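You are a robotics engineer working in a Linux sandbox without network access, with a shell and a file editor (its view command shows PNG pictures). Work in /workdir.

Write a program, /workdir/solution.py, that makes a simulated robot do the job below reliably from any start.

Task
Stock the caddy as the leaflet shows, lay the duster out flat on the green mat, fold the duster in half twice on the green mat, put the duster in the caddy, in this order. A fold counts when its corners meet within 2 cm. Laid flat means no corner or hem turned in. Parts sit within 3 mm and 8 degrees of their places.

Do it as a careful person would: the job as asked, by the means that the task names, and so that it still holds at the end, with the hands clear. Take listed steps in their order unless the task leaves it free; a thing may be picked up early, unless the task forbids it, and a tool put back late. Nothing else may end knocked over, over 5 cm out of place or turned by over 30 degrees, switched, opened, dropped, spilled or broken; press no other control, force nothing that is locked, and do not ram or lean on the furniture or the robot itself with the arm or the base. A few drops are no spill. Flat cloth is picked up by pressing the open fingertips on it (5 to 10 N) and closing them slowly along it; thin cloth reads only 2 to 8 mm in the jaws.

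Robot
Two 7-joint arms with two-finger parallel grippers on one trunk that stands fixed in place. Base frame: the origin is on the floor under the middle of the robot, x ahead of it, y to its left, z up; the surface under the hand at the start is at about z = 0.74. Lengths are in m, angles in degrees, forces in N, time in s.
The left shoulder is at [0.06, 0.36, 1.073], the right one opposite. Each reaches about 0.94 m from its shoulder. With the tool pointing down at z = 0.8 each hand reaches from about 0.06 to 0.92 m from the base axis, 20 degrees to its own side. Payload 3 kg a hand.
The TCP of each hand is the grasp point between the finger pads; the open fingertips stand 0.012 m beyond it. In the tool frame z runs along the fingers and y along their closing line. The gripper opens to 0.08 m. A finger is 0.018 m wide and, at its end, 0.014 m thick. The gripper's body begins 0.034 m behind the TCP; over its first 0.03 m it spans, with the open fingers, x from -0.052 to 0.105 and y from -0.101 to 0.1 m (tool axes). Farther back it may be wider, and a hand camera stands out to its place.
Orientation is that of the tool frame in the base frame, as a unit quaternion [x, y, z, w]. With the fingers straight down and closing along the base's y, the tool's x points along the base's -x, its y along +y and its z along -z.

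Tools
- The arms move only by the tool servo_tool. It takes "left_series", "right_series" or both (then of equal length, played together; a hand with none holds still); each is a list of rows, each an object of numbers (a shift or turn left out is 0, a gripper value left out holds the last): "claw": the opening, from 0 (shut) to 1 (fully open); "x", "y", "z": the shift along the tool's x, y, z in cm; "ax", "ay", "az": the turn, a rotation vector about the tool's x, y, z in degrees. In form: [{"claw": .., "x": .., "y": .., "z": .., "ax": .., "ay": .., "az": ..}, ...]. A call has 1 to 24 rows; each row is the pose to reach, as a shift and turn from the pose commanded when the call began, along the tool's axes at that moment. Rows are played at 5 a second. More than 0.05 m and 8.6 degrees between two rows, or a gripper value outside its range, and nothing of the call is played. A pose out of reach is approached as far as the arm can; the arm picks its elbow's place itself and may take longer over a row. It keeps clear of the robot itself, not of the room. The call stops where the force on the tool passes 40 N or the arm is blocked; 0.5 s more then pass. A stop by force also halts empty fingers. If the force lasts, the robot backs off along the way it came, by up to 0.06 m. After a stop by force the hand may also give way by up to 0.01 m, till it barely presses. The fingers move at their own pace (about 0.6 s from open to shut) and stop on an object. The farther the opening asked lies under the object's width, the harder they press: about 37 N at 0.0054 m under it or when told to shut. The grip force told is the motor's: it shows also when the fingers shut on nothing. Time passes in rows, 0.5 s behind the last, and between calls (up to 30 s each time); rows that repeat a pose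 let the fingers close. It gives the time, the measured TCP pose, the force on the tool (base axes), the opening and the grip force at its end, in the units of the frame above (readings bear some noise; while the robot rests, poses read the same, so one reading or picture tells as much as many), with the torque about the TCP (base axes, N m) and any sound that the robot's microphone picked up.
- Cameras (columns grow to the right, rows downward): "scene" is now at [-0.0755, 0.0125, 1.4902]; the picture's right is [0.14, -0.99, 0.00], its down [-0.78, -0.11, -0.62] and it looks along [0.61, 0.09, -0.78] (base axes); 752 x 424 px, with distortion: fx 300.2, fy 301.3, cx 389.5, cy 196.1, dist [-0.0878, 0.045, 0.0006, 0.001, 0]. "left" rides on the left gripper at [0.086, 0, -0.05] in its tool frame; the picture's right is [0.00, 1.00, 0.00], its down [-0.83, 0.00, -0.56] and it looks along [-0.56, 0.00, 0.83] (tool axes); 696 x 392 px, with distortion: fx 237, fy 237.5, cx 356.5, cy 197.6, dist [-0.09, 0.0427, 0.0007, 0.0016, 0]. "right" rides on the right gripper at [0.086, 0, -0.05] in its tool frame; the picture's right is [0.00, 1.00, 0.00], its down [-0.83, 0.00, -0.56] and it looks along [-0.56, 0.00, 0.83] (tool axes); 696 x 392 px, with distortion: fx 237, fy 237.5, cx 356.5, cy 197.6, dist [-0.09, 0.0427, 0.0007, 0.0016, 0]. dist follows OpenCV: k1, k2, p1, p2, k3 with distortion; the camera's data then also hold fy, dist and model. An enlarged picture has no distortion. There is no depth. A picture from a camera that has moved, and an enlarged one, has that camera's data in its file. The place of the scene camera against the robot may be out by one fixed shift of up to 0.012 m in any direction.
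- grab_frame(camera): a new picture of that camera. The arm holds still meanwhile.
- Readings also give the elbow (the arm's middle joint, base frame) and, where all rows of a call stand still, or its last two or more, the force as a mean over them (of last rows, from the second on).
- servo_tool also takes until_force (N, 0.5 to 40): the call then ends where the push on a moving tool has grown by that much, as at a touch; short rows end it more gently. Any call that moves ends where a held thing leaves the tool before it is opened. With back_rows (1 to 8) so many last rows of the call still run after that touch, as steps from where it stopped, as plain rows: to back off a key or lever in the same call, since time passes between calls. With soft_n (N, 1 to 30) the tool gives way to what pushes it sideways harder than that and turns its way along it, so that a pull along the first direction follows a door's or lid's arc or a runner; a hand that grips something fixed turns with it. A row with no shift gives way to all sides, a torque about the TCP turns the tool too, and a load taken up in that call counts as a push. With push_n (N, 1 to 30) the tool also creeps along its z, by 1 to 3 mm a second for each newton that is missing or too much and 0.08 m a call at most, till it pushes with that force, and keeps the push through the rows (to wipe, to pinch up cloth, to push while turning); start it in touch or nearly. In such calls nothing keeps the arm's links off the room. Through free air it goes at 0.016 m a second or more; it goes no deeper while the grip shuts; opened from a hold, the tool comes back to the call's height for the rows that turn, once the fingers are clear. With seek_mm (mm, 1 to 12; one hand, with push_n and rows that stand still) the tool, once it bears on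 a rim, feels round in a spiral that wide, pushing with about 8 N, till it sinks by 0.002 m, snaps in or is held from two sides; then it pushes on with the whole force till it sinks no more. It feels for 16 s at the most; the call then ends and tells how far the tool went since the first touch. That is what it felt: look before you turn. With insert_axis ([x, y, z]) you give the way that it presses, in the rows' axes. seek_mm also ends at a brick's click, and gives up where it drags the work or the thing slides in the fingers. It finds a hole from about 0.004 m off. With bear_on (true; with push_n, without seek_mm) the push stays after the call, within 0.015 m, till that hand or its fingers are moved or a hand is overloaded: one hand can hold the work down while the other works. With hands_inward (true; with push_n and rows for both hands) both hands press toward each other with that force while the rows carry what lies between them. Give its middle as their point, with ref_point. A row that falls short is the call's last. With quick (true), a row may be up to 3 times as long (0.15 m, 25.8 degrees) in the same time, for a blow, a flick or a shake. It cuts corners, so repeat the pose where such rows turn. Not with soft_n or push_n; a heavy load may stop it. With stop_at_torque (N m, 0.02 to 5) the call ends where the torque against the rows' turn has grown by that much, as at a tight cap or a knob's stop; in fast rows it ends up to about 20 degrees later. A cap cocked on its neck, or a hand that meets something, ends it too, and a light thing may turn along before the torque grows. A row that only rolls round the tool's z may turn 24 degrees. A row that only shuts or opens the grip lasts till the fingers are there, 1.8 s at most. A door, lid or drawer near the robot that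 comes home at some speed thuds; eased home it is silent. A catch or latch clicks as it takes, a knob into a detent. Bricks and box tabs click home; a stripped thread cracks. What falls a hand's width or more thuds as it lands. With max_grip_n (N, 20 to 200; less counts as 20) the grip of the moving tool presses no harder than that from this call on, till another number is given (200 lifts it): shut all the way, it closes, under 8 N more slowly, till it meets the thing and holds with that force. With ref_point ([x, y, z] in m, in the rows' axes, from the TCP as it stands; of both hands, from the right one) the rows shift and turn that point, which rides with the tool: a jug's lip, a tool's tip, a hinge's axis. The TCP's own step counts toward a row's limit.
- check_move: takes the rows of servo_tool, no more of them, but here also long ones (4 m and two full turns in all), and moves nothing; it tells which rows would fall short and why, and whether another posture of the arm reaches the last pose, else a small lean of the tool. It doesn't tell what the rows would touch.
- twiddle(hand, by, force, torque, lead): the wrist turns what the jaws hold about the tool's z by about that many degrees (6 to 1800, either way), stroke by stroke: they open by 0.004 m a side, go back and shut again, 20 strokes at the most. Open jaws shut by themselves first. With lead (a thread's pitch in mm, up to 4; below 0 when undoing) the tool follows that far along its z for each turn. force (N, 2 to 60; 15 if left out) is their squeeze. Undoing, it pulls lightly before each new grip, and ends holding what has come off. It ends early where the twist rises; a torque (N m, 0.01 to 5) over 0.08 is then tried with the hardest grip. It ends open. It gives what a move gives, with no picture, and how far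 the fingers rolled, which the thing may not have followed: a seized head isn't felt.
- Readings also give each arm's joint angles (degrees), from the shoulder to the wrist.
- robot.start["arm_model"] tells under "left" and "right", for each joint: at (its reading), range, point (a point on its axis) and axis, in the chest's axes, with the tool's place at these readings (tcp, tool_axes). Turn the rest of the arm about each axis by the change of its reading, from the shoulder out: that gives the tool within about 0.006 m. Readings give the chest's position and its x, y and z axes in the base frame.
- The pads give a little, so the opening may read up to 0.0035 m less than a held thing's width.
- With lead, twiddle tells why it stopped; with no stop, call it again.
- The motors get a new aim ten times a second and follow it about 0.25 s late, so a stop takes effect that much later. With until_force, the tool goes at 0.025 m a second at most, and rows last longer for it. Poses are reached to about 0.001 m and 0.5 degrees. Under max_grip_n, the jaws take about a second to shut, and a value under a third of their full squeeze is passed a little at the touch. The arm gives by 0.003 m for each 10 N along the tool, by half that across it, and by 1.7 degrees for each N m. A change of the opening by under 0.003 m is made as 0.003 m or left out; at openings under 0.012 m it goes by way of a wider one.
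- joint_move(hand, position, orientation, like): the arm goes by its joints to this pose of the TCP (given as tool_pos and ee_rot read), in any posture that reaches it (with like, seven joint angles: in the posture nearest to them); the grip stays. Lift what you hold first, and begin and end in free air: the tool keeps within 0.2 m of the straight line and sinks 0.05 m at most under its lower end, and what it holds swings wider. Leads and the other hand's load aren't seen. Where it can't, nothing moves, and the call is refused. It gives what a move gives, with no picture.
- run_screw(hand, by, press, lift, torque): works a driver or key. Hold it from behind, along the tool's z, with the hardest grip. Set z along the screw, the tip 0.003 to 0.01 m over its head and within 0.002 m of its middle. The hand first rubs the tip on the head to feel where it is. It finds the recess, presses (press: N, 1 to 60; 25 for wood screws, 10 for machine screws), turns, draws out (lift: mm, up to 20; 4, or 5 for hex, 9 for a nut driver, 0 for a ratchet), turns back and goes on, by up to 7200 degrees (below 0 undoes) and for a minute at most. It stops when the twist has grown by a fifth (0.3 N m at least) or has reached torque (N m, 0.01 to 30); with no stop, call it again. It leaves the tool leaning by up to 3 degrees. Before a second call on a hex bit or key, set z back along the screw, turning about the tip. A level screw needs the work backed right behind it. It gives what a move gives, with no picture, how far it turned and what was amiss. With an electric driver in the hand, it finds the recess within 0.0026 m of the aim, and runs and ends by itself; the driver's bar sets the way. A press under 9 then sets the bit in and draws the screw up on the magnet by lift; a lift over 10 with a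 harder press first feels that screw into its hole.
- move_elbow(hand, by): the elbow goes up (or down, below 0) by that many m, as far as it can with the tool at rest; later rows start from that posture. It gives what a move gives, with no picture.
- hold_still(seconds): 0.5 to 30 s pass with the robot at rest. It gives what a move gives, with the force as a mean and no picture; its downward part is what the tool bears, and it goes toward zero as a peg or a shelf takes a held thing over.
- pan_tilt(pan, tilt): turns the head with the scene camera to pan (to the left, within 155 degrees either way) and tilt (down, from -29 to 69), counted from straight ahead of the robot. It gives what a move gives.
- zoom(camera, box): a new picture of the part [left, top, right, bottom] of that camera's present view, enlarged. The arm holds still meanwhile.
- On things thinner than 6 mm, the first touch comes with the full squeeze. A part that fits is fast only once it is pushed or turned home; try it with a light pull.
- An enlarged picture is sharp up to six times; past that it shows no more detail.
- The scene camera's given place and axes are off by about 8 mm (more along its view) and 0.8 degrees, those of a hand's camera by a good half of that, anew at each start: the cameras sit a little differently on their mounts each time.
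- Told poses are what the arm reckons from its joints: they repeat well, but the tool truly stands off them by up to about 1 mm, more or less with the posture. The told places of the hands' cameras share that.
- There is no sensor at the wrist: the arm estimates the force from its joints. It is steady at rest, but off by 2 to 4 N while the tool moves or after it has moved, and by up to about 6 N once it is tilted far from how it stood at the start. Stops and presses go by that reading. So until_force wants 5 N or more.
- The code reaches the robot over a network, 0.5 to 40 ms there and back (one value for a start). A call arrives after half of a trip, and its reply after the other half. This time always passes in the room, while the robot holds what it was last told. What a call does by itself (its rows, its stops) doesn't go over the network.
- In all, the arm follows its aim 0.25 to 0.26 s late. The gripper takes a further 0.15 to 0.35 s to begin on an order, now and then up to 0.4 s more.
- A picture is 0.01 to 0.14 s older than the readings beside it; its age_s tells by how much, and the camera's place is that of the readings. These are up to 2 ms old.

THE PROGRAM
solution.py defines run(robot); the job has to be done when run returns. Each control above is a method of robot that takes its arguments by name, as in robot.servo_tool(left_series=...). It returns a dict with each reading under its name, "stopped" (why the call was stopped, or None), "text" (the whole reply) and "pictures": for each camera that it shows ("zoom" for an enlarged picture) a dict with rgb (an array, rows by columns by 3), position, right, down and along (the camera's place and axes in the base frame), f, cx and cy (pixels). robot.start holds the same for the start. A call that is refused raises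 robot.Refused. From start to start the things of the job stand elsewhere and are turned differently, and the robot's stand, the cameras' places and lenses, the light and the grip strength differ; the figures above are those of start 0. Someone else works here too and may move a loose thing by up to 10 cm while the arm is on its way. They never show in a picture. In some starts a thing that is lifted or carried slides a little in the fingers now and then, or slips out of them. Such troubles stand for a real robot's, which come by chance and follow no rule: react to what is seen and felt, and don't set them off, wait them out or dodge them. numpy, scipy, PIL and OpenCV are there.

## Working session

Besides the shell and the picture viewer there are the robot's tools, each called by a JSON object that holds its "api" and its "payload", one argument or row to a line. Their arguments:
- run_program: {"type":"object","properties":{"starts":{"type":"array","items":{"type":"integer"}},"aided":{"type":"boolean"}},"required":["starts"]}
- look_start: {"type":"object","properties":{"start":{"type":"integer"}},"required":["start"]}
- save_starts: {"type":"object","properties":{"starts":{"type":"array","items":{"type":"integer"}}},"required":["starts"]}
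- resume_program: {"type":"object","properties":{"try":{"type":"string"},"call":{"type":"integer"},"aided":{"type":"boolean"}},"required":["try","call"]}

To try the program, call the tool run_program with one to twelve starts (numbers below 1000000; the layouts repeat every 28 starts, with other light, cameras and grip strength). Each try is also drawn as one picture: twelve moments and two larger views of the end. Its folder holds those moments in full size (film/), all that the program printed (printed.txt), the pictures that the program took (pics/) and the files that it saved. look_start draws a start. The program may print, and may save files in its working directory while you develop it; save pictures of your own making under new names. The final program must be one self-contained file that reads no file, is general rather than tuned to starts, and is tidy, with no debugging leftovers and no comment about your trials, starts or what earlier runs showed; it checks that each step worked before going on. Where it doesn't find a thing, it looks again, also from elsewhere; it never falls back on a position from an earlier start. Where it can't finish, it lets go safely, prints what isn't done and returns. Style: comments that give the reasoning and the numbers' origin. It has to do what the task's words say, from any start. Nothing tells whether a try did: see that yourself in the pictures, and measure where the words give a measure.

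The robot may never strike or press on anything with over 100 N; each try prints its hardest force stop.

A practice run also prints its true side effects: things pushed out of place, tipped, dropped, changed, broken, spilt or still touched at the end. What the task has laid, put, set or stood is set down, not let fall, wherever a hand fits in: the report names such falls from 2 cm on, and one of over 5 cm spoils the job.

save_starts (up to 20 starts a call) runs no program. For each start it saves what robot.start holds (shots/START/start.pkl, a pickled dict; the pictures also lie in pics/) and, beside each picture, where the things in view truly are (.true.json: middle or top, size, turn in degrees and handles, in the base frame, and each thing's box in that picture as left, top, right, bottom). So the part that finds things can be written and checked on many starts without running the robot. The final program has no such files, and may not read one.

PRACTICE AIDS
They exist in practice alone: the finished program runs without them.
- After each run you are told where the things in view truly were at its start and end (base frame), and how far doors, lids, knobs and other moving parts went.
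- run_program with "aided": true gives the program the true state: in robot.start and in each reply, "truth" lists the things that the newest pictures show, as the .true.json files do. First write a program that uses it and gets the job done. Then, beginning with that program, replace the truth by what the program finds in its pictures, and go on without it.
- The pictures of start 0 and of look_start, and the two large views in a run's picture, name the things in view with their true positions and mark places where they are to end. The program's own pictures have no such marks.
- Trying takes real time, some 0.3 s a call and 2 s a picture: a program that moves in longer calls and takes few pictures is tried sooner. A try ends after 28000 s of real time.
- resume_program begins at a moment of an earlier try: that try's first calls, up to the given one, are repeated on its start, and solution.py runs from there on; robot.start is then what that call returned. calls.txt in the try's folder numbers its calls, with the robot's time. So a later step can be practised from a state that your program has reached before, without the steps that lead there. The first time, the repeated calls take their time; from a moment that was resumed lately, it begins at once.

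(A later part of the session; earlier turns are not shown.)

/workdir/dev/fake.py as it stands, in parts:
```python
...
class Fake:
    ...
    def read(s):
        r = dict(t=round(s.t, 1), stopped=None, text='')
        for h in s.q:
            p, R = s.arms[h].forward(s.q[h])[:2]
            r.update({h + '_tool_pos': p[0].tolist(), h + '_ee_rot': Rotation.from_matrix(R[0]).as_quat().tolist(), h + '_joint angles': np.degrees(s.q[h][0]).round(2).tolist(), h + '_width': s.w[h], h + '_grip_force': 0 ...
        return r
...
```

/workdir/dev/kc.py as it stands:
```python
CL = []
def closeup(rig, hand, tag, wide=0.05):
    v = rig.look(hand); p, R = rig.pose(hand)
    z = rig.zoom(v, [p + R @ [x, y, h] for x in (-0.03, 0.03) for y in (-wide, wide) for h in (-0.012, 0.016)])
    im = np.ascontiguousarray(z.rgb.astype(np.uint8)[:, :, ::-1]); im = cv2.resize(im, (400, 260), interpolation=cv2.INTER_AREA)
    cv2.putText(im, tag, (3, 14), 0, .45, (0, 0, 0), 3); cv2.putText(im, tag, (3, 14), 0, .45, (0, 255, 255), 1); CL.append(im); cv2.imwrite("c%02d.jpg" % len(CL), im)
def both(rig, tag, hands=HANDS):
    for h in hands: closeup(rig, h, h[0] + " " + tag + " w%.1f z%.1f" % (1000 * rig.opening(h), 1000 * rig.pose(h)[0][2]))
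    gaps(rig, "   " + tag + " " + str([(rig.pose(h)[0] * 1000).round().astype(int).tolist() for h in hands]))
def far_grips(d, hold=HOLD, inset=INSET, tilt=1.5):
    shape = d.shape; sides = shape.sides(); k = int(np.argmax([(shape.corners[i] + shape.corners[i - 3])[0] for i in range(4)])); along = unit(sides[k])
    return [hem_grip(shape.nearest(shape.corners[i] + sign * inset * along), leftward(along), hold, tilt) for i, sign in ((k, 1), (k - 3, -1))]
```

{"api": "run_program", "payload": {
  "starts": [0,1,2,4,5,7,9,11,14,15,20,23],
  "aided": true
}}

```text
start 0: the program crashed; ended at 0 s after 0 calls; force stops 0; side effects: none; picture: runs/066_start0/film.png
truly, at the start (base frame, m): graphite tube middle [0.495, 0.454, 0.767], turned -4.0 degrees; brass slide middle [0.368, 0.49, 0.77], turned 4.0 degrees; fret oil bottle middle [0.646, 0.491, 0.777], turned -171.0 degrees; string wax stick middle [0.29, 0.421, 0.774], turned -73.0 degrees; guitar polish bottle middle [0.616, 0.416, 0.785], turned 46.0 degrees; soundhole humidifier middle [0.541, 0.492, 0.777], turned 73.0 degrees; duster middle [0.69, -0.06, 0.756], its own corners [[0.599, -0.012, 0.75], [0.599, -0.071, 0.744], [0.789, -0.057, 0.741], [0.726, 0.032, 0.745]], 31% lying open; green mat top [0.437, 0.017, 0.742], turned 90.0 degrees; caddy top [0.422, 0.323, 0.746], turned 90.0 degrees; burnt valve middle [0.585, -0.322, 0.829], turned -90.0 degrees; thumb nut middle [0.585, -0.36, 0.886], turned -90.0 degrees; retainer bar middle [0.585, -0.36, 0.874], turned -90.0 degrees; pickup cover middle [0.417, 0.668, 0.751], turned -90.0 degrees; amplifier chassis middle [0.62, -0.36, 0.815], turned -90.0 degrees; burnt valve middle [0.585, -0.398, 0.829], turned -90.0 degrees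; black coil middle [0.389, 0.968, 0.746], turned -90.0 degrees
truly, at the end (base frame, m): graphite tube middle [0.495, 0.454, 0.767], turned -4.0 degrees; brass slide middle [0.368, 0.49, 0.77], turned 4.0 degrees; fret oil bottle middle [0.646, 0.491, 0.777], turned -171.0 degrees; string wax stick middle [0.29, 0.421, 0.774], turned -73.0 degrees; guitar polish bottle middle [0.616, 0.416, 0.785], turned 46.0 degrees; soundhole humidifier middle [0.541, 0.492, 0.777], turned 73.0 degrees; duster middle [0.69, -0.06, 0.756], its own corners [[0.599, -0.012, 0.75], [0.599, -0.071, 0.744], [0.789, -0.057, 0.741], [0.726, 0.032, 0.745]], 31% lying open; green mat top [0.437, 0.017, 0.742], turned 90.0 degrees; caddy top [0.422, 0.323, 0.746], turned 90.0 degrees; burnt valve middle [0.585, -0.322, 0.829], turned -90.0 degrees; thumb nut middle [0.585, -0.36, 0.886], turned -90.0 degrees; retainer bar middle [0.585, -0.36, 0.874], turned -90.0 degrees; pickup cover middle [0.417, 0.668, 0.751], turned -90.0 degrees; amplifier chassis middle [0.62, -0.36, 0.815], turned -90.0 degrees; burnt valve middle [0.585, -0.398, 0.829], turned -90.0 degrees; black coil middle [0.389, 0.968, 0.746], turned -90.0 degrees
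Traceback (most recent call last):
  File "solution.py", line 2090, in <module>
    def far_grips(d, hold=HOLD, inset=INSET, tilt=1.5):
                                      ^^^^^
NameError: name 'INSET' is not defined

start 1: the program crashed; ended at 0 s after 0 calls; force stops 0; side effects: none; picture: runs/066_start1/film.png
truly, at the start (base frame, m): graphite tube middle [0.34, 0.468, 0.767], turned 81.0 degrees; brass slide middle [0.287, 0.4, 0.77], turned -102.0 degrees; fret oil bottle middle [0.529, 0.477, 0.777], turned -50.0 degrees; string wax stick middle [0.43, 0.481, 0.774], turned 30.0 degrees; guitar polish bottle middle [0.617, 0.39, 0.785], turned 44.0 degrees; soundhole humidifier middle [0.582, 0.494, 0.777], turned -107.0 degrees; duster middle [0.75, -0.026, 0.756], its own corners [[0.706, 0.028, 0.741], [0.672, -0.032, 0.746], [0.851, -0.085, 0.741], [0.789, 0.06, 0.743]], 31% lying open; green mat top [0.437, 0.017, 0.742], turned 90.0 degrees; caddy top [0.422, 0.323, 0.746], turned 90.0 degrees; caddy middle [0.447, 0.323, 0.755], turned -90.0 degrees; pickup cover middle [0.417, 0.668, 0.751], turned -90.0 degrees; pole piece middle [0.547, 0.644, 0.76], turned -90.0 degrees; pole piece middle [0.547, 0.677, 0.76], turned -90.0 degrees; pole piece middle [0.597, 0.644, 0.76], turned -90.0 degrees; burnt valve middle [0.585, -0.322, 0.829], turned -90.0 degrees; pole piece middle [0.547, 0.71, 0.76], turned -90.0 degrees
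truly, at the end (base frame, m): graphite tube middle [0.34, 0.468, 0.767], turned 81.0 degrees; brass slide middle [0.287, 0.4, 0.77], turned -102.0 degrees; fret oil bottle middle [0.529, 0.477, 0.777], turned -50.0 degrees; string wax stick middle [0.43, 0.481, 0.774], turned 30.0 degrees; guitar polish bottle middle [0.617, 0.39, 0.785], turned 44.0 degrees; soundhole humidifier middle [0.582, 0.494, 0.777], turned -107.0 degrees; duster middle [0.75, -0.026, 0.756], its own corners [[0.706, 0.028, 0.741], [0.672, -0.032, 0.746], [0.851, -0.085, 0.741], [0.789, 0.06, 0.743]], 31% lying open; green mat top [0.437, 0.017, 0.742], turned 90.0 degrees; caddy top [0.422, 0.323, 0.746], turned 90.0 degrees; caddy middle [0.447, 0.323, 0.755], turned -90.0 degrees; pickup cover middle [0.417, 0.668, 0.751], turned -90.0 degrees; pole piece middle [0.547, 0.644, 0.76], turned -90.0 degrees; pole piece middle [0.547, 0.677, 0.76], turned -90.0 degrees; pole piece middle [0.597, 0.644, 0.76], turned -90.0 degrees; burnt valve middle [0.585, -0.322, 0.829], turned -90.0 degrees; pole piece middle [0.547, 0.71, 0.76], turned -90.0 degrees
Traceback (most recent call last):
  File "solution.py", line 2090, in <module>
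    def far_grips(d, hold=HOLD, inset=INSET, tilt=1.5):
                                      ^^^^^
NameError: name 'INSET' is not defined

start 2: the program crashed; ended at 0 s after 0 calls; force stops 0; side effects: none; picture: runs/066_start2/film.png
truly, at the start (base frame, m): graphite tube middle [0.292, 0.54, 0.767], turned -44.0 degrees; brass slide middle [0.341, 0.575, 0.77], turned 46.0 degrees; fret oil bottle middle [0.555, 0.57, 0.777], turned -100.0 degrees; string wax stick middle [0.615, 0.42, 0.774], turned 86.0 degrees; guitar polish bottle middle [0.491, 0.599, 0.785], turned -91.0 degrees; soundhole humidifier middle [0.656, 0.535, 0.777], turned -101.0 degrees; duster middle [0.748, 0.074, 0.76], its own corners [[0.673, 0.127, 0.741], [0.677, 0.07, 0.744], [0.845, 0.007, 0.741], [0.813, 0.14, 0.743]], 29% lying open; green mat top [0.437, 0.117, 0.742], turned 90.0 degrees; caddy top [0.422, 0.423, 0.746], turned 90.0 degrees; caddy middle [0.447, 0.423, 0.755], turned -90.0 degrees; pickup cover middle [0.417, 0.768, 0.751], turned -90.0 degrees; pole piece middle [0.547, 0.744, 0.76], turned -90.0 degrees; pole piece middle [0.597, 0.744, 0.76], turned -90.0 degrees; pole piece middle [0.547, 0.777, 0.76], turned -90.0 degrees; burnt valve middle [0.585, -0.222, 0.829], turned -90.0 degrees; thumb nut middle [0.585, -0.26, 0.886], turned -90.0 degrees
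truly, at the end (base frame, m): graphite tube middle [0.292, 0.54, 0.767], turned -44.0 degrees; brass slide middle [0.341, 0.575, 0.77], turned 46.0 degrees; fret oil bottle middle [0.555, 0.57, 0.777], turned -100.0 degrees; string wax stick middle [0.615, 0.42, 0.774], turned 86.0 degrees; guitar polish bottle middle [0.491, 0.599, 0.785], turned -91.0 degrees; soundhole humidifier middle [0.656, 0.535, 0.777], turned -101.0 degrees; duster middle [0.748, 0.074, 0.76], its own corners [[0.673, 0.127, 0.741], [0.677, 0.07, 0.744], [0.845, 0.007, 0.741], [0.813, 0.14, 0.743]], 29% lying open; green mat top [0.437, 0.117, 0.742], turned 90.0 degrees; caddy top [0.422, 0.423, 0.746], turned 90.0 degrees; caddy middle [0.447, 0.423, 0.755], turned -90.0 degrees; pickup cover middle [0.417, 0.768, 0.751], turned -90.0 degrees; pole piece middle [0.547, 0.744, 0.76], turned -90.0 degrees; pole piece middle [0.597, 0.744, 0.76], turned -90.0 degrees; pole piece middle [0.547, 0.777, 0.76], turned -90.0 degrees; burnt valve middle [0.585, -0.222, 0.829], turned -90.0 degrees; thumb nut middle [0.585, -0.26, 0.886], turned -90.0 degrees
Traceback (most recent call last):
  File "solution.py", line 2090, in <module>
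    def far_grips(d, hold=HOLD, inset=INSET, tilt=1.5):
                                      ^^^^^
NameError: name 'INSET' is not defined

start 4: the program crashed; ended at 0 s after 0 calls; force stops 0; side effects: none; picture: runs/066_start4/film.png
truly, at the start (base frame, m): graphite tube middle [0.631, 0.032, 0.767], turned -47.0 degrees; brass slide middle [0.606, -0.001, 0.77], turned -146.0 degrees; fret oil bottle middle [0.832, -0.066, 0.777], turned 44.0 degrees; string wax stick middle [0.717, 0.066, 0.774], turned -88.0 degrees; guitar polish bottle middle [0.793, 0.003, 0.785], turned 98.0 degrees; soundhole humidifier middle [0.817, -0.27, 0.777], turned 14.0 degrees; duster middle [0.606, -0.615, 0.755], its own corners [[0.597, -0.523, 0.741], [0.53, -0.555, 0.751], [0.644, -0.711, 0.741], [0.686, -0.566, 0.743]], 35% lying open; green mat top [0.462, -0.368, 0.742], turned 45.0 degrees; caddy top [0.668, -0.141, 0.746], turned 45.0 degrees; caddy middle [0.686, -0.158, 0.755], turned -135.0 degrees; pickup cover middle [0.909, 0.107, 0.751], turned -135.0 degrees; burnt valve middle [0.327, -0.712, 0.829], turned -135.0 degrees; thumb nut middle [0.301, -0.739, 0.886], turned -135.0 degrees; retainer bar middle [0.3, -0.739, 0.874], turned -135.0 degrees; pole piece middle [0.984, -0.002, 0.76], turned -135.0 degrees; pole piece middle [1.007, 0.021, 0.76], turned -135.0 degrees
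truly, at the end (base frame, m): graphite tube middle [0.631, 0.032, 0.767], turned -47.0 degrees; brass slide middle [0.606, -0.001, 0.77], turned -146.0 degrees; fret oil bottle middle [0.832, -0.066, 0.777], turned 44.0 degrees; string wax stick middle [0.717, 0.066, 0.774], turned -88.0 degrees; guitar polish bottle middle [0.793, 0.003, 0.785], turned 98.0 degrees; soundhole humidifier middle [0.817, -0.27, 0.777], turned 14.0 degrees; duster middle [0.606, -0.615, 0.755], its own corners [[0.597, -0.523, 0.741], [0.53, -0.555, 0.751], [0.644, -0.711, 0.741], [0.686, -0.566, 0.743]], 35% lying open; green mat top [0.462, -0.368, 0.742], turned 45.0 degrees; caddy top [0.668, -0.141, 0.746], turned 45.0 degrees; caddy middle [0.686, -0.158, 0.755], turned -135.0 degrees; pickup cover middle [0.909, 0.107, 0.751], turned -135.0 degrees; burnt valve middle [0.327, -0.712, 0.829], turned -135.0 degrees; thumb nut middle [0.301, -0.739, 0.886], turned -135.0 degrees; retainer bar middle [0.3, -0.739, 0.874], turned -135.0 degrees; pole piece middle [0.984, -0.002, 0.76], turned -135.0 degrees; pole piece middle [1.007, 0.021, 0.76], turned -135.0 degrees
Traceback (most recent call last):
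  File "solution.py", line 2090, in <module>
    def far_grips(d, hold=HOLD, inset=INSET, tilt=1.5):
                                      ^^^^^
NameError: name 'INSET' is not defined

start 5: the program crashed; ended at 0 s after 0 calls; force stops 0; side effects: none; picture: runs/066_start5/film.png
truly, at the start (base frame, m): graphite tube middle [0.637, 0.48, 0.767], turned -71.0 degrees; brass slide middle [0.49, 0.474, 0.77], turned -140.0 degrees; fret oil bottle middle [0.626, 0.355, 0.777], turned 111.0 degrees; string wax stick middle [0.275, 0.37, 0.774], turned 50.0 degrees; guitar polish bottle middle [0.411, 0.468, 0.785], turned -171.0 degrees; soundhole humidifier middle [0.637, 0.427, 0.777], turned -179.0 degrees; duster middle [0.684, -0.017, 0.754], its own corners [[0.626, 0.032, 0.741], [0.588, -0.039, 0.751], [0.789, -0.014, 0.741], [0.694, 0.076, 0.743]], 34% lying open; green mat top [0.437, 0.017, 0.742], turned 90.0 degrees; caddy top [0.422, 0.323, 0.746], turned 90.0 degrees; pickup cover middle [0.417, 0.668, 0.751], turned -90.0 degrees; black coil middle [0.389, 0.968, 0.746], turned -90.0 degrees; pole piece middle [0.547, 0.743, 0.76], turned -90.0 degrees; pole piece middle [0.547, 0.71, 0.76], turned -90.0 degrees; pole piece middle [0.547, 0.677, 0.76], turned -90.0 degrees; leaflet middle [0.793, 0.302, 0.873], turned -90.0 degrees; pole piece middle [0.547, 0.644, 0.76], turned -90.0 degrees
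truly, at the end (base frame, m): graphite tube middle [0.637, 0.48, 0.767], turned -71.0 degrees; brass slide middle [0.49, 0.474, 0.77], turned -140.0 degrees; fret oil bottle middle [0.626, 0.355, 0.777], turned 111.0 degrees; string wax stick middle [0.275, 0.37, 0.774], turned 50.0 degrees; guitar polish bottle middle [0.411, 0.468, 0.785], turned -171.0 degrees; soundhole humidifier middle [0.637, 0.427, 0.777], turned -179.0 degrees; duster middle [0.684, -0.017, 0.754], its own corners [[0.626, 0.032, 0.741], [0.588, -0.039, 0.751], [0.789, -0.014, 0.741], [0.694, 0.076, 0.743]], 34% lying open; green mat top [0.437, 0.017, 0.742], turned 90.0 degrees; caddy top [0.422, 0.323, 0.746], turned 90.0 degrees; pickup cover middle [0.417, 0.668, 0.751], turned -90.0 degrees; black coil middle [0.389, 0.968, 0.746], turned -90.0 degrees; pole piece middle [0.547, 0.743, 0.76], turned -90.0 degrees; pole piece middle [0.547, 0.71, 0.76], turned -90.0 degrees; pole piece middle [0.547, 0.677, 0.76], turned -90.0 degrees; leaflet middle [0.793, 0.302, 0.873], turned -90.0 degrees; pole piece middle [0.547, 0.644, 0.76], turned -90.0 degrees
Traceback (most recent call last):
  File "solution.py", line 2090, in <module>
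    def far_grips(d, hold=HOLD, inset=INSET, tilt=1.5):
                                      ^^^^^
NameError: name 'INSET' is not defined

start 7: the program crashed; ended at 0 s after 0 calls; force stops 0; side effects: none; picture: runs/066_start7/film.png
truly, at the start (base frame, m): graphite tube middle [0.416, 0.451, 0.767], turned 87.0 degrees; brass slide middle [0.343, 0.46, 0.77], turned 114.0 degrees; fret oil bottle middle [0.488, 0.495, 0.777], turned -86.0 degrees; string wax stick middle [0.54, 0.474, 0.774], turned 119.0 degrees; guitar polish bottle middle [0.399, 0.494, 0.785], turned -89.0 degrees; soundhole humidifier middle [0.616, 0.476, 0.777], turned -87.0 degrees; duster middle [0.778, -0.019, 0.756], its own corners [[0.716, 0.052, 0.743], [0.693, -0.016, 0.745], [0.875, -0.045, 0.741], [0.8, 0.076, 0.742]], 33% lying open; green mat top [0.487, 0.017, 0.742], turned 90.0 degrees; caddy top [0.472, 0.323, 0.746], turned 90.0 degrees; pickup cover middle [0.467, 0.668, 0.751], turned -90.0 degrees; pole piece middle [0.597, 0.644, 0.76], turned -90.0 degrees; pole piece middle [0.597, 0.677, 0.76], turned -90.0 degrees; caddy middle [0.497, 0.323, 0.755], turned -90.0 degrees; pole piece middle [0.647, 0.644, 0.76], turned -90.0 degrees; pole piece middle [0.597, 0.71, 0.76], turned -90.0 degrees; pole piece middle [0.647, 0.677, 0.76], turned -90.0 degrees
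truly, at the end (base frame, m): graphite tube middle [0.416, 0.451, 0.767], turned 87.0 degrees; brass slide middle [0.343, 0.46, 0.77], turned 114.0 degrees; fret oil bottle middle [0.488, 0.495, 0.777], turned -86.0 degrees; string wax stick middle [0.54, 0.474, 0.774], turned 119.0 degrees; guitar polish bottle middle [0.399, 0.494, 0.785], turned -89.0 degrees; soundhole humidifier middle [0.616, 0.476, 0.777], turned -87.0 degrees; duster middle [0.778, -0.019, 0.756], its own corners [[0.716, 0.052, 0.743], [0.693, -0.016, 0.745], [0.875, -0.045, 0.741], [0.8, 0.076, 0.742]], 33% lying open; green mat top [0.487, 0.017, 0.742], turned 90.0 degrees; caddy top [0.472, 0.323, 0.746], turned 90.0 degrees; pickup cover middle [0.467, 0.668, 0.751], turned -90.0 degrees; pole piece middle [0.597, 0.644, 0.76], turned -90.0 degrees; pole piece middle [0.597, 0.677, 0.76], turned -90.0 degrees; caddy middle [0.497, 0.323, 0.755], turned -90.0 degrees; pole piece middle [0.647, 0.644, 0.76], turned -90.0 degrees; pole piece middle [0.597, 0.71, 0.76], turned -90.0 degrees; pole piece middle [0.647, 0.677, 0.76], turned -90.0 degrees
Traceback (most recent call last):
  File "solution.py", line 2090, in <module>
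    def far_grips(d, hold=HOLD, inset=INSET, tilt=1.5):
                                      ^^^^^
NameError: name 'INSET' is not defined

start 9: the program crashed; ended at 0 s after 0 calls; force stops 0; side effects: none; picture: runs/066_start9/film.png
truly, at the start (base frame, m): graphite tube middle [0.325, 0.472, 0.767], turned -47.0 degrees; brass slide middle [0.285, 0.327, 0.77], turned 140.0 degrees; fret oil bottle middle [0.392, 0.514, 0.777], turned -164.0 degrees; string wax stick middle [0.55, 0.465, 0.774], turned -121.0 degrees; guitar polish bottle middle [0.605, 0.498, 0.785], turned -97.0 degrees; soundhole humidifier middle [0.627, 0.339, 0.777], turned -127.0 degrees; duster middle [0.694, 0.008, 0.755], its own corners [[0.612, 0.078, 0.755], [0.611, 0.015, 0.746], [0.778, -0.025, 0.741], [0.695, 0.099, 0.749]], 33% lying open; green mat top [0.437, 0.017, 0.742], turned 90.0 degrees; caddy top [0.422, 0.323, 0.746], turned 90.0 degrees; caddy middle [0.447, 0.323, 0.755], turned -90.0 degrees; pole piece middle [0.547, 0.644, 0.76], turned -90.0 degrees; pole piece middle [0.597, 0.644, 0.76], turned -90.0 degrees; pickup cover middle [0.417, 0.668, 0.751], turned -90.0 degrees; pole piece middle [0.547, 0.677, 0.76], turned -90.0 degrees; pole piece middle [0.597, 0.677, 0.76], turned -90.0 degrees; pole piece middle [0.547, 0.71, 0.76], turned -90.0 degrees
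truly, at the end (base frame, m): graphite tube middle [0.325, 0.472, 0.767], turned -47.0 degrees; brass slide middle [0.285, 0.327, 0.77], turned 140.0 degrees; fret oil bottle middle [0.392, 0.514, 0.777], turned -164.0 degrees; string wax stick middle [0.55, 0.465, 0.774], turned -121.0 degrees; guitar polish bottle middle [0.605, 0.498, 0.785], turned -97.0 degrees; soundhole humidifier middle [0.627, 0.339, 0.777], turned -127.0 degrees; duster middle [0.694, 0.008, 0.755], its own corners [[0.612, 0.078, 0.755], [0.611, 0.015, 0.746], [0.778, -0.025, 0.741], [0.695, 0.099, 0.749]], 33% lying open; green mat top [0.437, 0.017, 0.742], turned 90.0 degrees; caddy top [0.422, 0.323, 0.746], turned 90.0 degrees; caddy middle [0.447, 0.323, 0.755], turned -90.0 degrees; pole piece middle [0.547, 0.644, 0.76], turned -90.0 degrees; pole piece middle [0.597, 0.644, 0.76], turned -90.0 degrees; pickup cover middle [0.417, 0.668, 0.751], turned -90.0 degrees; pole piece middle [0.547, 0.677, 0.76], turned -90.0 degrees; pole piece middle [0.597, 0.677, 0.76], turned -90.0 degrees; pole piece middle [0.547, 0.71, 0.76], turned -90.0 degrees
Traceback (most recent call last):
  File "solution.py", line 2090, in <module>
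    def far_grips(d, hold=HOLD, inset=INSET, tilt=1.5):
                                      ^^^^^
NameError: name 'INSET' is not defined

start 11: the program crashed; ended at 0 s after 0 calls; force stops 0; side effects: none; picture: runs/066_start11/film.png
truly, at the start (base frame, m): graphite tube middle [0.457, 0.592, 0.767], turned 80.0 degrees; brass slide middle [0.348, 0.562, 0.77], turned -138.0 degrees; fret oil bottle middle [0.286, 0.496, 0.777], turned 31.0 degrees; string wax stick middle [0.522, 0.576, 0.774], turned 78.0 degrees; guitar polish bottle middle [0.612, 0.502, 0.785], turned 2.0 degrees; soundhole humidifier middle [0.592, 0.591, 0.777], turned 84.0 degrees; duster middle [0.734, 0.07, 0.756], its own corners [[0.685, 0.096, 0.741], [0.635, 0.05, 0.753], [0.829, 0.048, 0.743], [0.755, 0.165, 0.742]], 34% lying open; green mat top [0.437, 0.117, 0.742], turned 90.0 degrees; caddy top [0.422, 0.423, 0.746], turned 90.0 degrees; caddy middle [0.447, 0.423, 0.755], turned -90.0 degrees; burnt valve middle [0.585, -0.222, 0.829], turned -90.0 degrees; thumb nut middle [0.585, -0.26, 0.886], turned -90.0 degrees; retainer bar middle [0.585, -0.26, 0.874], turned -90.0 degrees; pickup cover middle [0.417, 0.768, 0.751], turned -90.0 degrees; pole piece middle [0.547, 0.744, 0.76], turned -90.0 degrees; burnt valve middle [0.585, -0.298, 0.829], turned -90.0 degrees
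truly, at the end (base frame, m): graphite tube middle [0.457, 0.592, 0.767], turned 80.0 degrees; brass slide middle [0.348, 0.562, 0.77], turned -138.0 degrees; fret oil bottle middle [0.286, 0.496, 0.777], turned 31.0 degrees; string wax stick middle [0.522, 0.576, 0.774], turned 78.0 degrees; guitar polish bottle middle [0.612, 0.502, 0.785], turned 2.0 degrees; soundhole humidifier middle [0.592, 0.591, 0.777], turned 84.0 degrees; duster middle [0.734, 0.07, 0.756], its own corners [[0.685, 0.096, 0.741], [0.635, 0.05, 0.753], [0.829, 0.048, 0.743], [0.755, 0.165, 0.742]], 34% lying open; green mat top [0.437, 0.117, 0.742], turned 90.0 degrees; caddy top [0.422, 0.423, 0.746], turned 90.0 degrees; caddy middle [0.447, 0.423, 0.755], turned -90.0 degrees; burnt valve middle [0.585, -0.222, 0.829], turned -90.0 degrees; thumb nut middle [0.585, -0.26, 0.886], turned -90.0 degrees; retainer bar middle [0.585, -0.26, 0.874], turned -90.0 degrees; pickup cover middle [0.417, 0.768, 0.751], turned -90.0 degrees; pole piece middle [0.547, 0.744, 0.76], turned -90.0 degrees; burnt valve middle [0.585, -0.298, 0.829], turned -90.0 degrees
Traceback (most recent call last):
  File "solution.py", line 2090, in <module>
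    def far_grips(d, hold=HOLD, inset=INSET, tilt=1.5):
                                      ^^^^^
NameError: name 'INSET' is not defined

start 14: the program crashed; ended at 0 s after 0 calls; force stops 0; side effects: none; picture: runs/066_start14/film.png
truly, at the start (base frame, m): graphite tube middle [0.66, 0.592, 0.767], turned -173.0 degrees; brass slide middle [0.458, 0.623, 0.77], turned -165.0 degrees; fret oil bottle middle [0.521, 0.616, 0.777], turned 9.0 degrees; string wax stick middle [0.66, 0.635, 0.774], turned -116.0 degrees; guitar polish bottle middle [0.664, 0.446, 0.785], turned -166.0 degrees; soundhole humidifier middle [0.707, 0.603, 0.777], turned 29.0 degrees; duster middle [0.775, 0.093, 0.754], its own corners [[0.725, 0.155, 0.741], [0.673, 0.104, 0.752], [0.881, 0.059, 0.741], [0.804, 0.184, 0.742]], 36% lying open; green mat top [0.487, 0.167, 0.742], turned 90.0 degrees; caddy top [0.472, 0.473, 0.746], turned 90.0 degrees; thumb nut middle [0.635, -0.21, 0.886], turned -90.0 degrees; burnt valve middle [0.635, -0.172, 0.829], turned -90.0 degrees; retainer bar middle [0.635, -0.21, 0.874], turned -90.0 degrees; burnt valve middle [0.635, -0.248, 0.829], turned -90.0 degrees; pickup cover middle [0.467, 0.818, 0.751], turned -90.0 degrees; amplifier chassis middle [0.67, -0.21, 0.815], turned -90.0 degrees
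truly, at the end (base frame, m): graphite tube middle [0.66, 0.592, 0.767], turned -173.0 degrees; brass slide middle [0.458, 0.623, 0.77], turned -165.0 degrees; fret oil bottle middle [0.521, 0.616, 0.777], turned 9.0 degrees; string wax stick middle [0.66, 0.635, 0.774], turned -116.0 degrees; guitar polish bottle middle [0.664, 0.446, 0.785], turned -166.0 degrees; soundhole humidifier middle [0.707, 0.603, 0.777], turned 29.0 degrees; duster middle [0.775, 0.093, 0.754], its own corners [[0.725, 0.155, 0.741], [0.673, 0.104, 0.752], [0.881, 0.059, 0.741], [0.804, 0.184, 0.742]], 36% lying open; green mat top [0.487, 0.167, 0.742], turned 90.0 degrees; caddy top [0.472, 0.473, 0.746], turned 90.0 degrees; thumb nut middle [0.635, -0.21, 0.886], turned -90.0 degrees; burnt valve middle [0.635, -0.172, 0.829], turned -90.0 degrees; retainer bar middle [0.635, -0.21, 0.874], turned -90.0 degrees; burnt valve middle [0.635, -0.248, 0.829], turned -90.0 degrees; pickup cover middle [0.467, 0.818, 0.751], turned -90.0 degrees; amplifier chassis middle [0.67, -0.21, 0.815], turned -90.0 degrees
Traceback (most recent call last):
  File "solution.py", line 2090, in <module>
    def far_grips(d, hold=HOLD, inset=INSET, tilt=1.5):
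                                      ^^^^^
NameError: name 'INSET' is not defined

start 15: the program crashed; ended at 0 s after 0 calls; force stops 0; side effects: none; picture: runs/066_start15/film.png
truly, at the start (base frame, m): graphite tube middle [0.338, 0.555, 0.767], turned -62.0 degrees; brass slide middle [0.554, 0.639, 0.77], turned 101.0 degrees; fret oil bottle middle [0.416, 0.612, 0.777], turned -14.0 degrees; string wax stick middle [0.702, 0.552, 0.774], turned 74.0 degrees; guitar polish bottle middle [0.604, 0.636, 0.785], turned 71.0 degrees; soundhole humidifier middle [0.68, 0.453, 0.777], turned 178.0 degrees; duster middle [0.795, 0.123, 0.756], its own corners [[0.753, 0.192, 0.741], [0.712, 0.139, 0.75], [0.892, 0.085, 0.741], [0.846, 0.201, 0.744]], 30% lying open; green mat top [0.487, 0.167, 0.742], turned 90.0 degrees; caddy top [0.472, 0.473, 0.746], turned 90.0 degrees; caddy middle [0.497, 0.473, 0.755], turned -90.0 degrees; pickup cover middle [0.467, 0.818, 0.751], turned -90.0 degrees; pole piece middle [0.597, 0.794, 0.76], turned -90.0 degrees; thumb nut middle [0.635, -0.21, 0.886], turned -90.0 degrees; burnt valve middle [0.635, -0.172, 0.829], turned -90.0 degrees; retainer bar middle [0.635, -0.21, 0.874], turned -90.0 degrees; pole piece middle [0.597, 0.827, 0.76], turned -90.0 degrees
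truly, at the end (base frame, m): graphite tube middle [0.338, 0.555, 0.767], turned -62.0 degrees; brass slide middle [0.554, 0.639, 0.77], turned 101.0 degrees; fret oil bottle middle [0.416, 0.612, 0.777], turned -14.0 degrees; string wax stick middle [0.702, 0.552, 0.774], turned 74.0 degrees; guitar polish bottle middle [0.604, 0.636, 0.785], turned 71.0 degrees; soundhole humidifier middle [0.68, 0.453, 0.777], turned 178.0 degrees; duster middle [0.795, 0.123, 0.756], its own corners [[0.753, 0.192, 0.741], [0.712, 0.139, 0.75], [0.892, 0.085, 0.741], [0.846, 0.201, 0.744]], 30% lying open; green mat top [0.487, 0.167, 0.742], turned 90.0 degrees; caddy top [0.472, 0.473, 0.746], turned 90.0 degrees; caddy middle [0.497, 0.473, 0.755], turned -90.0 degrees; pickup cover middle [0.467, 0.818, 0.751], turned -90.0 degrees; pole piece middle [0.597, 0.794, 0.76], turned -90.0 degrees; thumb nut middle [0.635, -0.21, 0.886], turned -90.0 degrees; burnt valve middle [0.635, -0.172, 0.829], turned -90.0 degrees; retainer bar middle [0.635, -0.21, 0.874], turned -90.0 degrees; pole piece middle [0.597, 0.827, 0.76], turned -90.0 degrees
Traceback (most recent call last):
  File "solution.py", line 2090, in <module>
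    def far_grips(d, hold=HOLD, inset=INSET, tilt=1.5):
                                      ^^^^^
NameError: name 'INSET' is not defined

start 20: the program crashed; ended at 0 s after 0 calls; force stops 0; side effects: none; picture: runs/066_start20/film.png
truly, at the start (base frame, m): graphite tube middle [0.635, 0.532, 0.767], turned 176.0 degrees; brass slide middle [0.371, 0.584, 0.77], turned 89.0 degrees; fret oil bottle middle [0.437, 0.58, 0.777], turned -27.0 degrees; string wax stick middle [0.308, 0.571, 0.774], turned 111.0 degrees; guitar polish bottle middle [0.531, 0.57, 0.785], turned 85.0 degrees; soundhole humidifier middle [0.644, 0.583, 0.777], turned 3.0 degrees; duster middle [0.72, 0.078, 0.755], its own corners [[0.651, 0.129, 0.744], [0.623, 0.054, 0.747], [0.816, 0.08, 0.742], [0.71, 0.166, 0.743]], 33% lying open; green mat top [0.437, 0.117, 0.742], turned 90.0 degrees; caddy top [0.422, 0.423, 0.746], turned 90.0 degrees; caddy middle [0.447, 0.423, 0.755], turned -90.0 degrees; pole piece middle [0.547, 0.744, 0.76], turned -90.0 degrees; pickup cover middle [0.417, 0.768, 0.751], turned -90.0 degrees; burnt valve middle [0.585, -0.222, 0.829], turned -90.0 degrees; pole piece middle [0.597, 0.744, 0.76], turned -90.0 degrees; pole piece middle [0.547, 0.777, 0.76], turned -90.0 degrees; thumb nut middle [0.585, -0.26, 0.886], turned -90.0 degrees
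truly, at the end (base frame, m): graphite tube middle [0.635, 0.532, 0.767], turned 176.0 degrees; brass slide middle [0.371, 0.584, 0.77], turned 89.0 degrees; fret oil bottle middle [0.437, 0.58, 0.777], turned -27.0 degrees; string wax stick middle [0.308, 0.571, 0.774], turned 111.0 degrees; guitar polish bottle middle [0.531, 0.57, 0.785], turned 85.0 degrees; soundhole humidifier middle [0.644, 0.583, 0.777], turned 3.0 degrees; duster middle [0.72, 0.078, 0.755], its own corners [[0.651, 0.129, 0.744], [0.623, 0.054, 0.747], [0.816, 0.08, 0.742], [0.71, 0.166, 0.743]], 33% lying open; green mat top [0.437, 0.117, 0.742], turned 90.0 degrees; caddy top [0.422, 0.423, 0.746], turned 90.0 degrees; caddy middle [0.447, 0.423, 0.755], turned -90.0 degrees; pole piece middle [0.547, 0.744, 0.76], turned -90.0 degrees; pickup cover middle [0.417, 0.768, 0.751], turned -90.0 degrees; burnt valve middle [0.585, -0.222, 0.829], turned -90.0 degrees; pole piece middle [0.597, 0.744, 0.76], turned -90.0 degrees; pole piece middle [0.547, 0.777, 0.76], turned -90.0 degrees; thumb nut middle [0.585, -0.26, 0.886], turned -90.0 degrees
Traceback (most recent call last):
  File "solution.py", line 2090, in <module>
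    def far_grips(d, hold=HOLD, inset=INSET, tilt=1.5):
                                      ^^^^^
NameError: name 'INSET' is not defined

start 23: the program crashed; ended at 0 s after 0 calls; force stops 0; side effects: none; picture: runs/066_start23/film.png
truly, at the start (base frame, m): graphite tube middle [0.289, 0.598, 0.767], turned -177.0 degrees; brass slide middle [0.329, 0.693, 0.77], turned 158.0 degrees; fret oil bottle middle [0.489, 0.727, 0.777], turned 28.0 degrees; string wax stick middle [0.622, 0.563, 0.774], turned -96.0 degrees; guitar polish bottle middle [0.629, 0.677, 0.785], turned -176.0 degrees; soundhole humidifier middle [0.606, 0.618, 0.777], turned -70.0 degrees; duster middle [0.696, 0.164, 0.755], its own corners [[0.643, 0.24, 0.741], [0.604, 0.177, 0.747], [0.795, 0.106, 0.741], [0.738, 0.237, 0.742]], 29% lying open; green mat top [0.437, 0.217, 0.742], turned 90.0 degrees; caddy top [0.422, 0.523, 0.746], turned 90.0 degrees; thumb nut middle [0.585, -0.16, 0.886], turned -90.0 degrees; retainer bar middle [0.585, -0.16, 0.874], turned -90.0 degrees; burnt valve middle [0.585, -0.122, 0.829], turned -90.0 degrees; burnt valve middle [0.585, -0.198, 0.829], turned -90.0 degrees; amplifier chassis middle [0.62, -0.16, 0.815], turned -90.0 degrees; pickup cover middle [0.417, 0.868, 0.751], turned -90.0 degrees
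truly, at the end (base frame, m): graphite tube middle [0.289, 0.598, 0.767], turned -177.0 degrees; brass slide middle [0.329, 0.693, 0.77], turned 158.0 degrees; fret oil bottle middle [0.489, 0.727, 0.777], turned 28.0 degrees; string wax stick middle [0.622, 0.563, 0.774], turned -96.0 degrees; guitar polish bottle middle [0.629, 0.677, 0.785], turned -176.0 degrees; soundhole humidifier middle [0.606, 0.618, 0.777], turned -70.0 degrees; duster middle [0.696, 0.164, 0.755], its own corners [[0.643, 0.24, 0.741], [0.604, 0.177, 0.747], [0.795, 0.106, 0.741], [0.738, 0.237, 0.742]], 29% lying open; green mat top [0.437, 0.217, 0.742], turned 90.0 degrees; caddy top [0.422, 0.523, 0.746], turned 90.0 degrees; thumb nut middle [0.585, -0.16, 0.886], turned -90.0 degrees; retainer bar middle [0.585, -0.16, 0.874], turned -90.0 degrees; burnt valve middle [0.585, -0.122, 0.829], turned -90.0 degrees; burnt valve middle [0.585, -0.198, 0.829], turned -90.0 degrees; amplifier chassis middle [0.62, -0.16, 0.815], turned -90.0 degrees; pickup cover middle [0.417, 0.868, 0.751], turned -90.0 degrees
Traceback (most recent call last):
  File "solution.py", line 2090, in <module>
    def far_grips(d, hold=HOLD, inset=INSET, tilt=1.5):
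                                      ^^^^^
NameError: name 'INSET' is not defined
```

```bash
cd /workdir; python3 - <<'EOF'
p='dev/kc.py'; s=open(p).read(); s=s[:s.index("def far_grips")]; open(p,'w').write(s)
EOF
cat > mk.sh <<'EOF'
#!/bin/bash
# usage: mk.sh [dev files...]  -> solution.py
cd /workdir; cat src/*.py "$@" > solution.py; mkdir -p /tmp/chk; cd /tmp/chk
python3 - <<'PY'
import runpy, builtins, ast, symtable
g = runpy.run_path('/workdir/solution.py'); src = open('/workdir/solution.py').read()
def walk(t):
    for s in t.get_symbols():
        if s.is_global() and s.is_referenced() and s.get_name() not in g and not hasattr(builtins, s.get_name()): print('UNDEFINED', t.get_name(), s.get_name())
    for c in t.get_children(): walk(c)
walk(symtable.symtable(src, 'solution.py', 'exec')); print('built', src.count('\n'), 'lines; run' if 'run' in g else 'lines; NO run')
PY
EOF
rm -rf ctr/*; ./mk.sh dev/dbg.py dev/k0.py dev/kc.py dev/k9.py
```

```text
UNDEFINED top side
UNDEFINED top x
UNDEFINED top y
built 2120 lines; run
```

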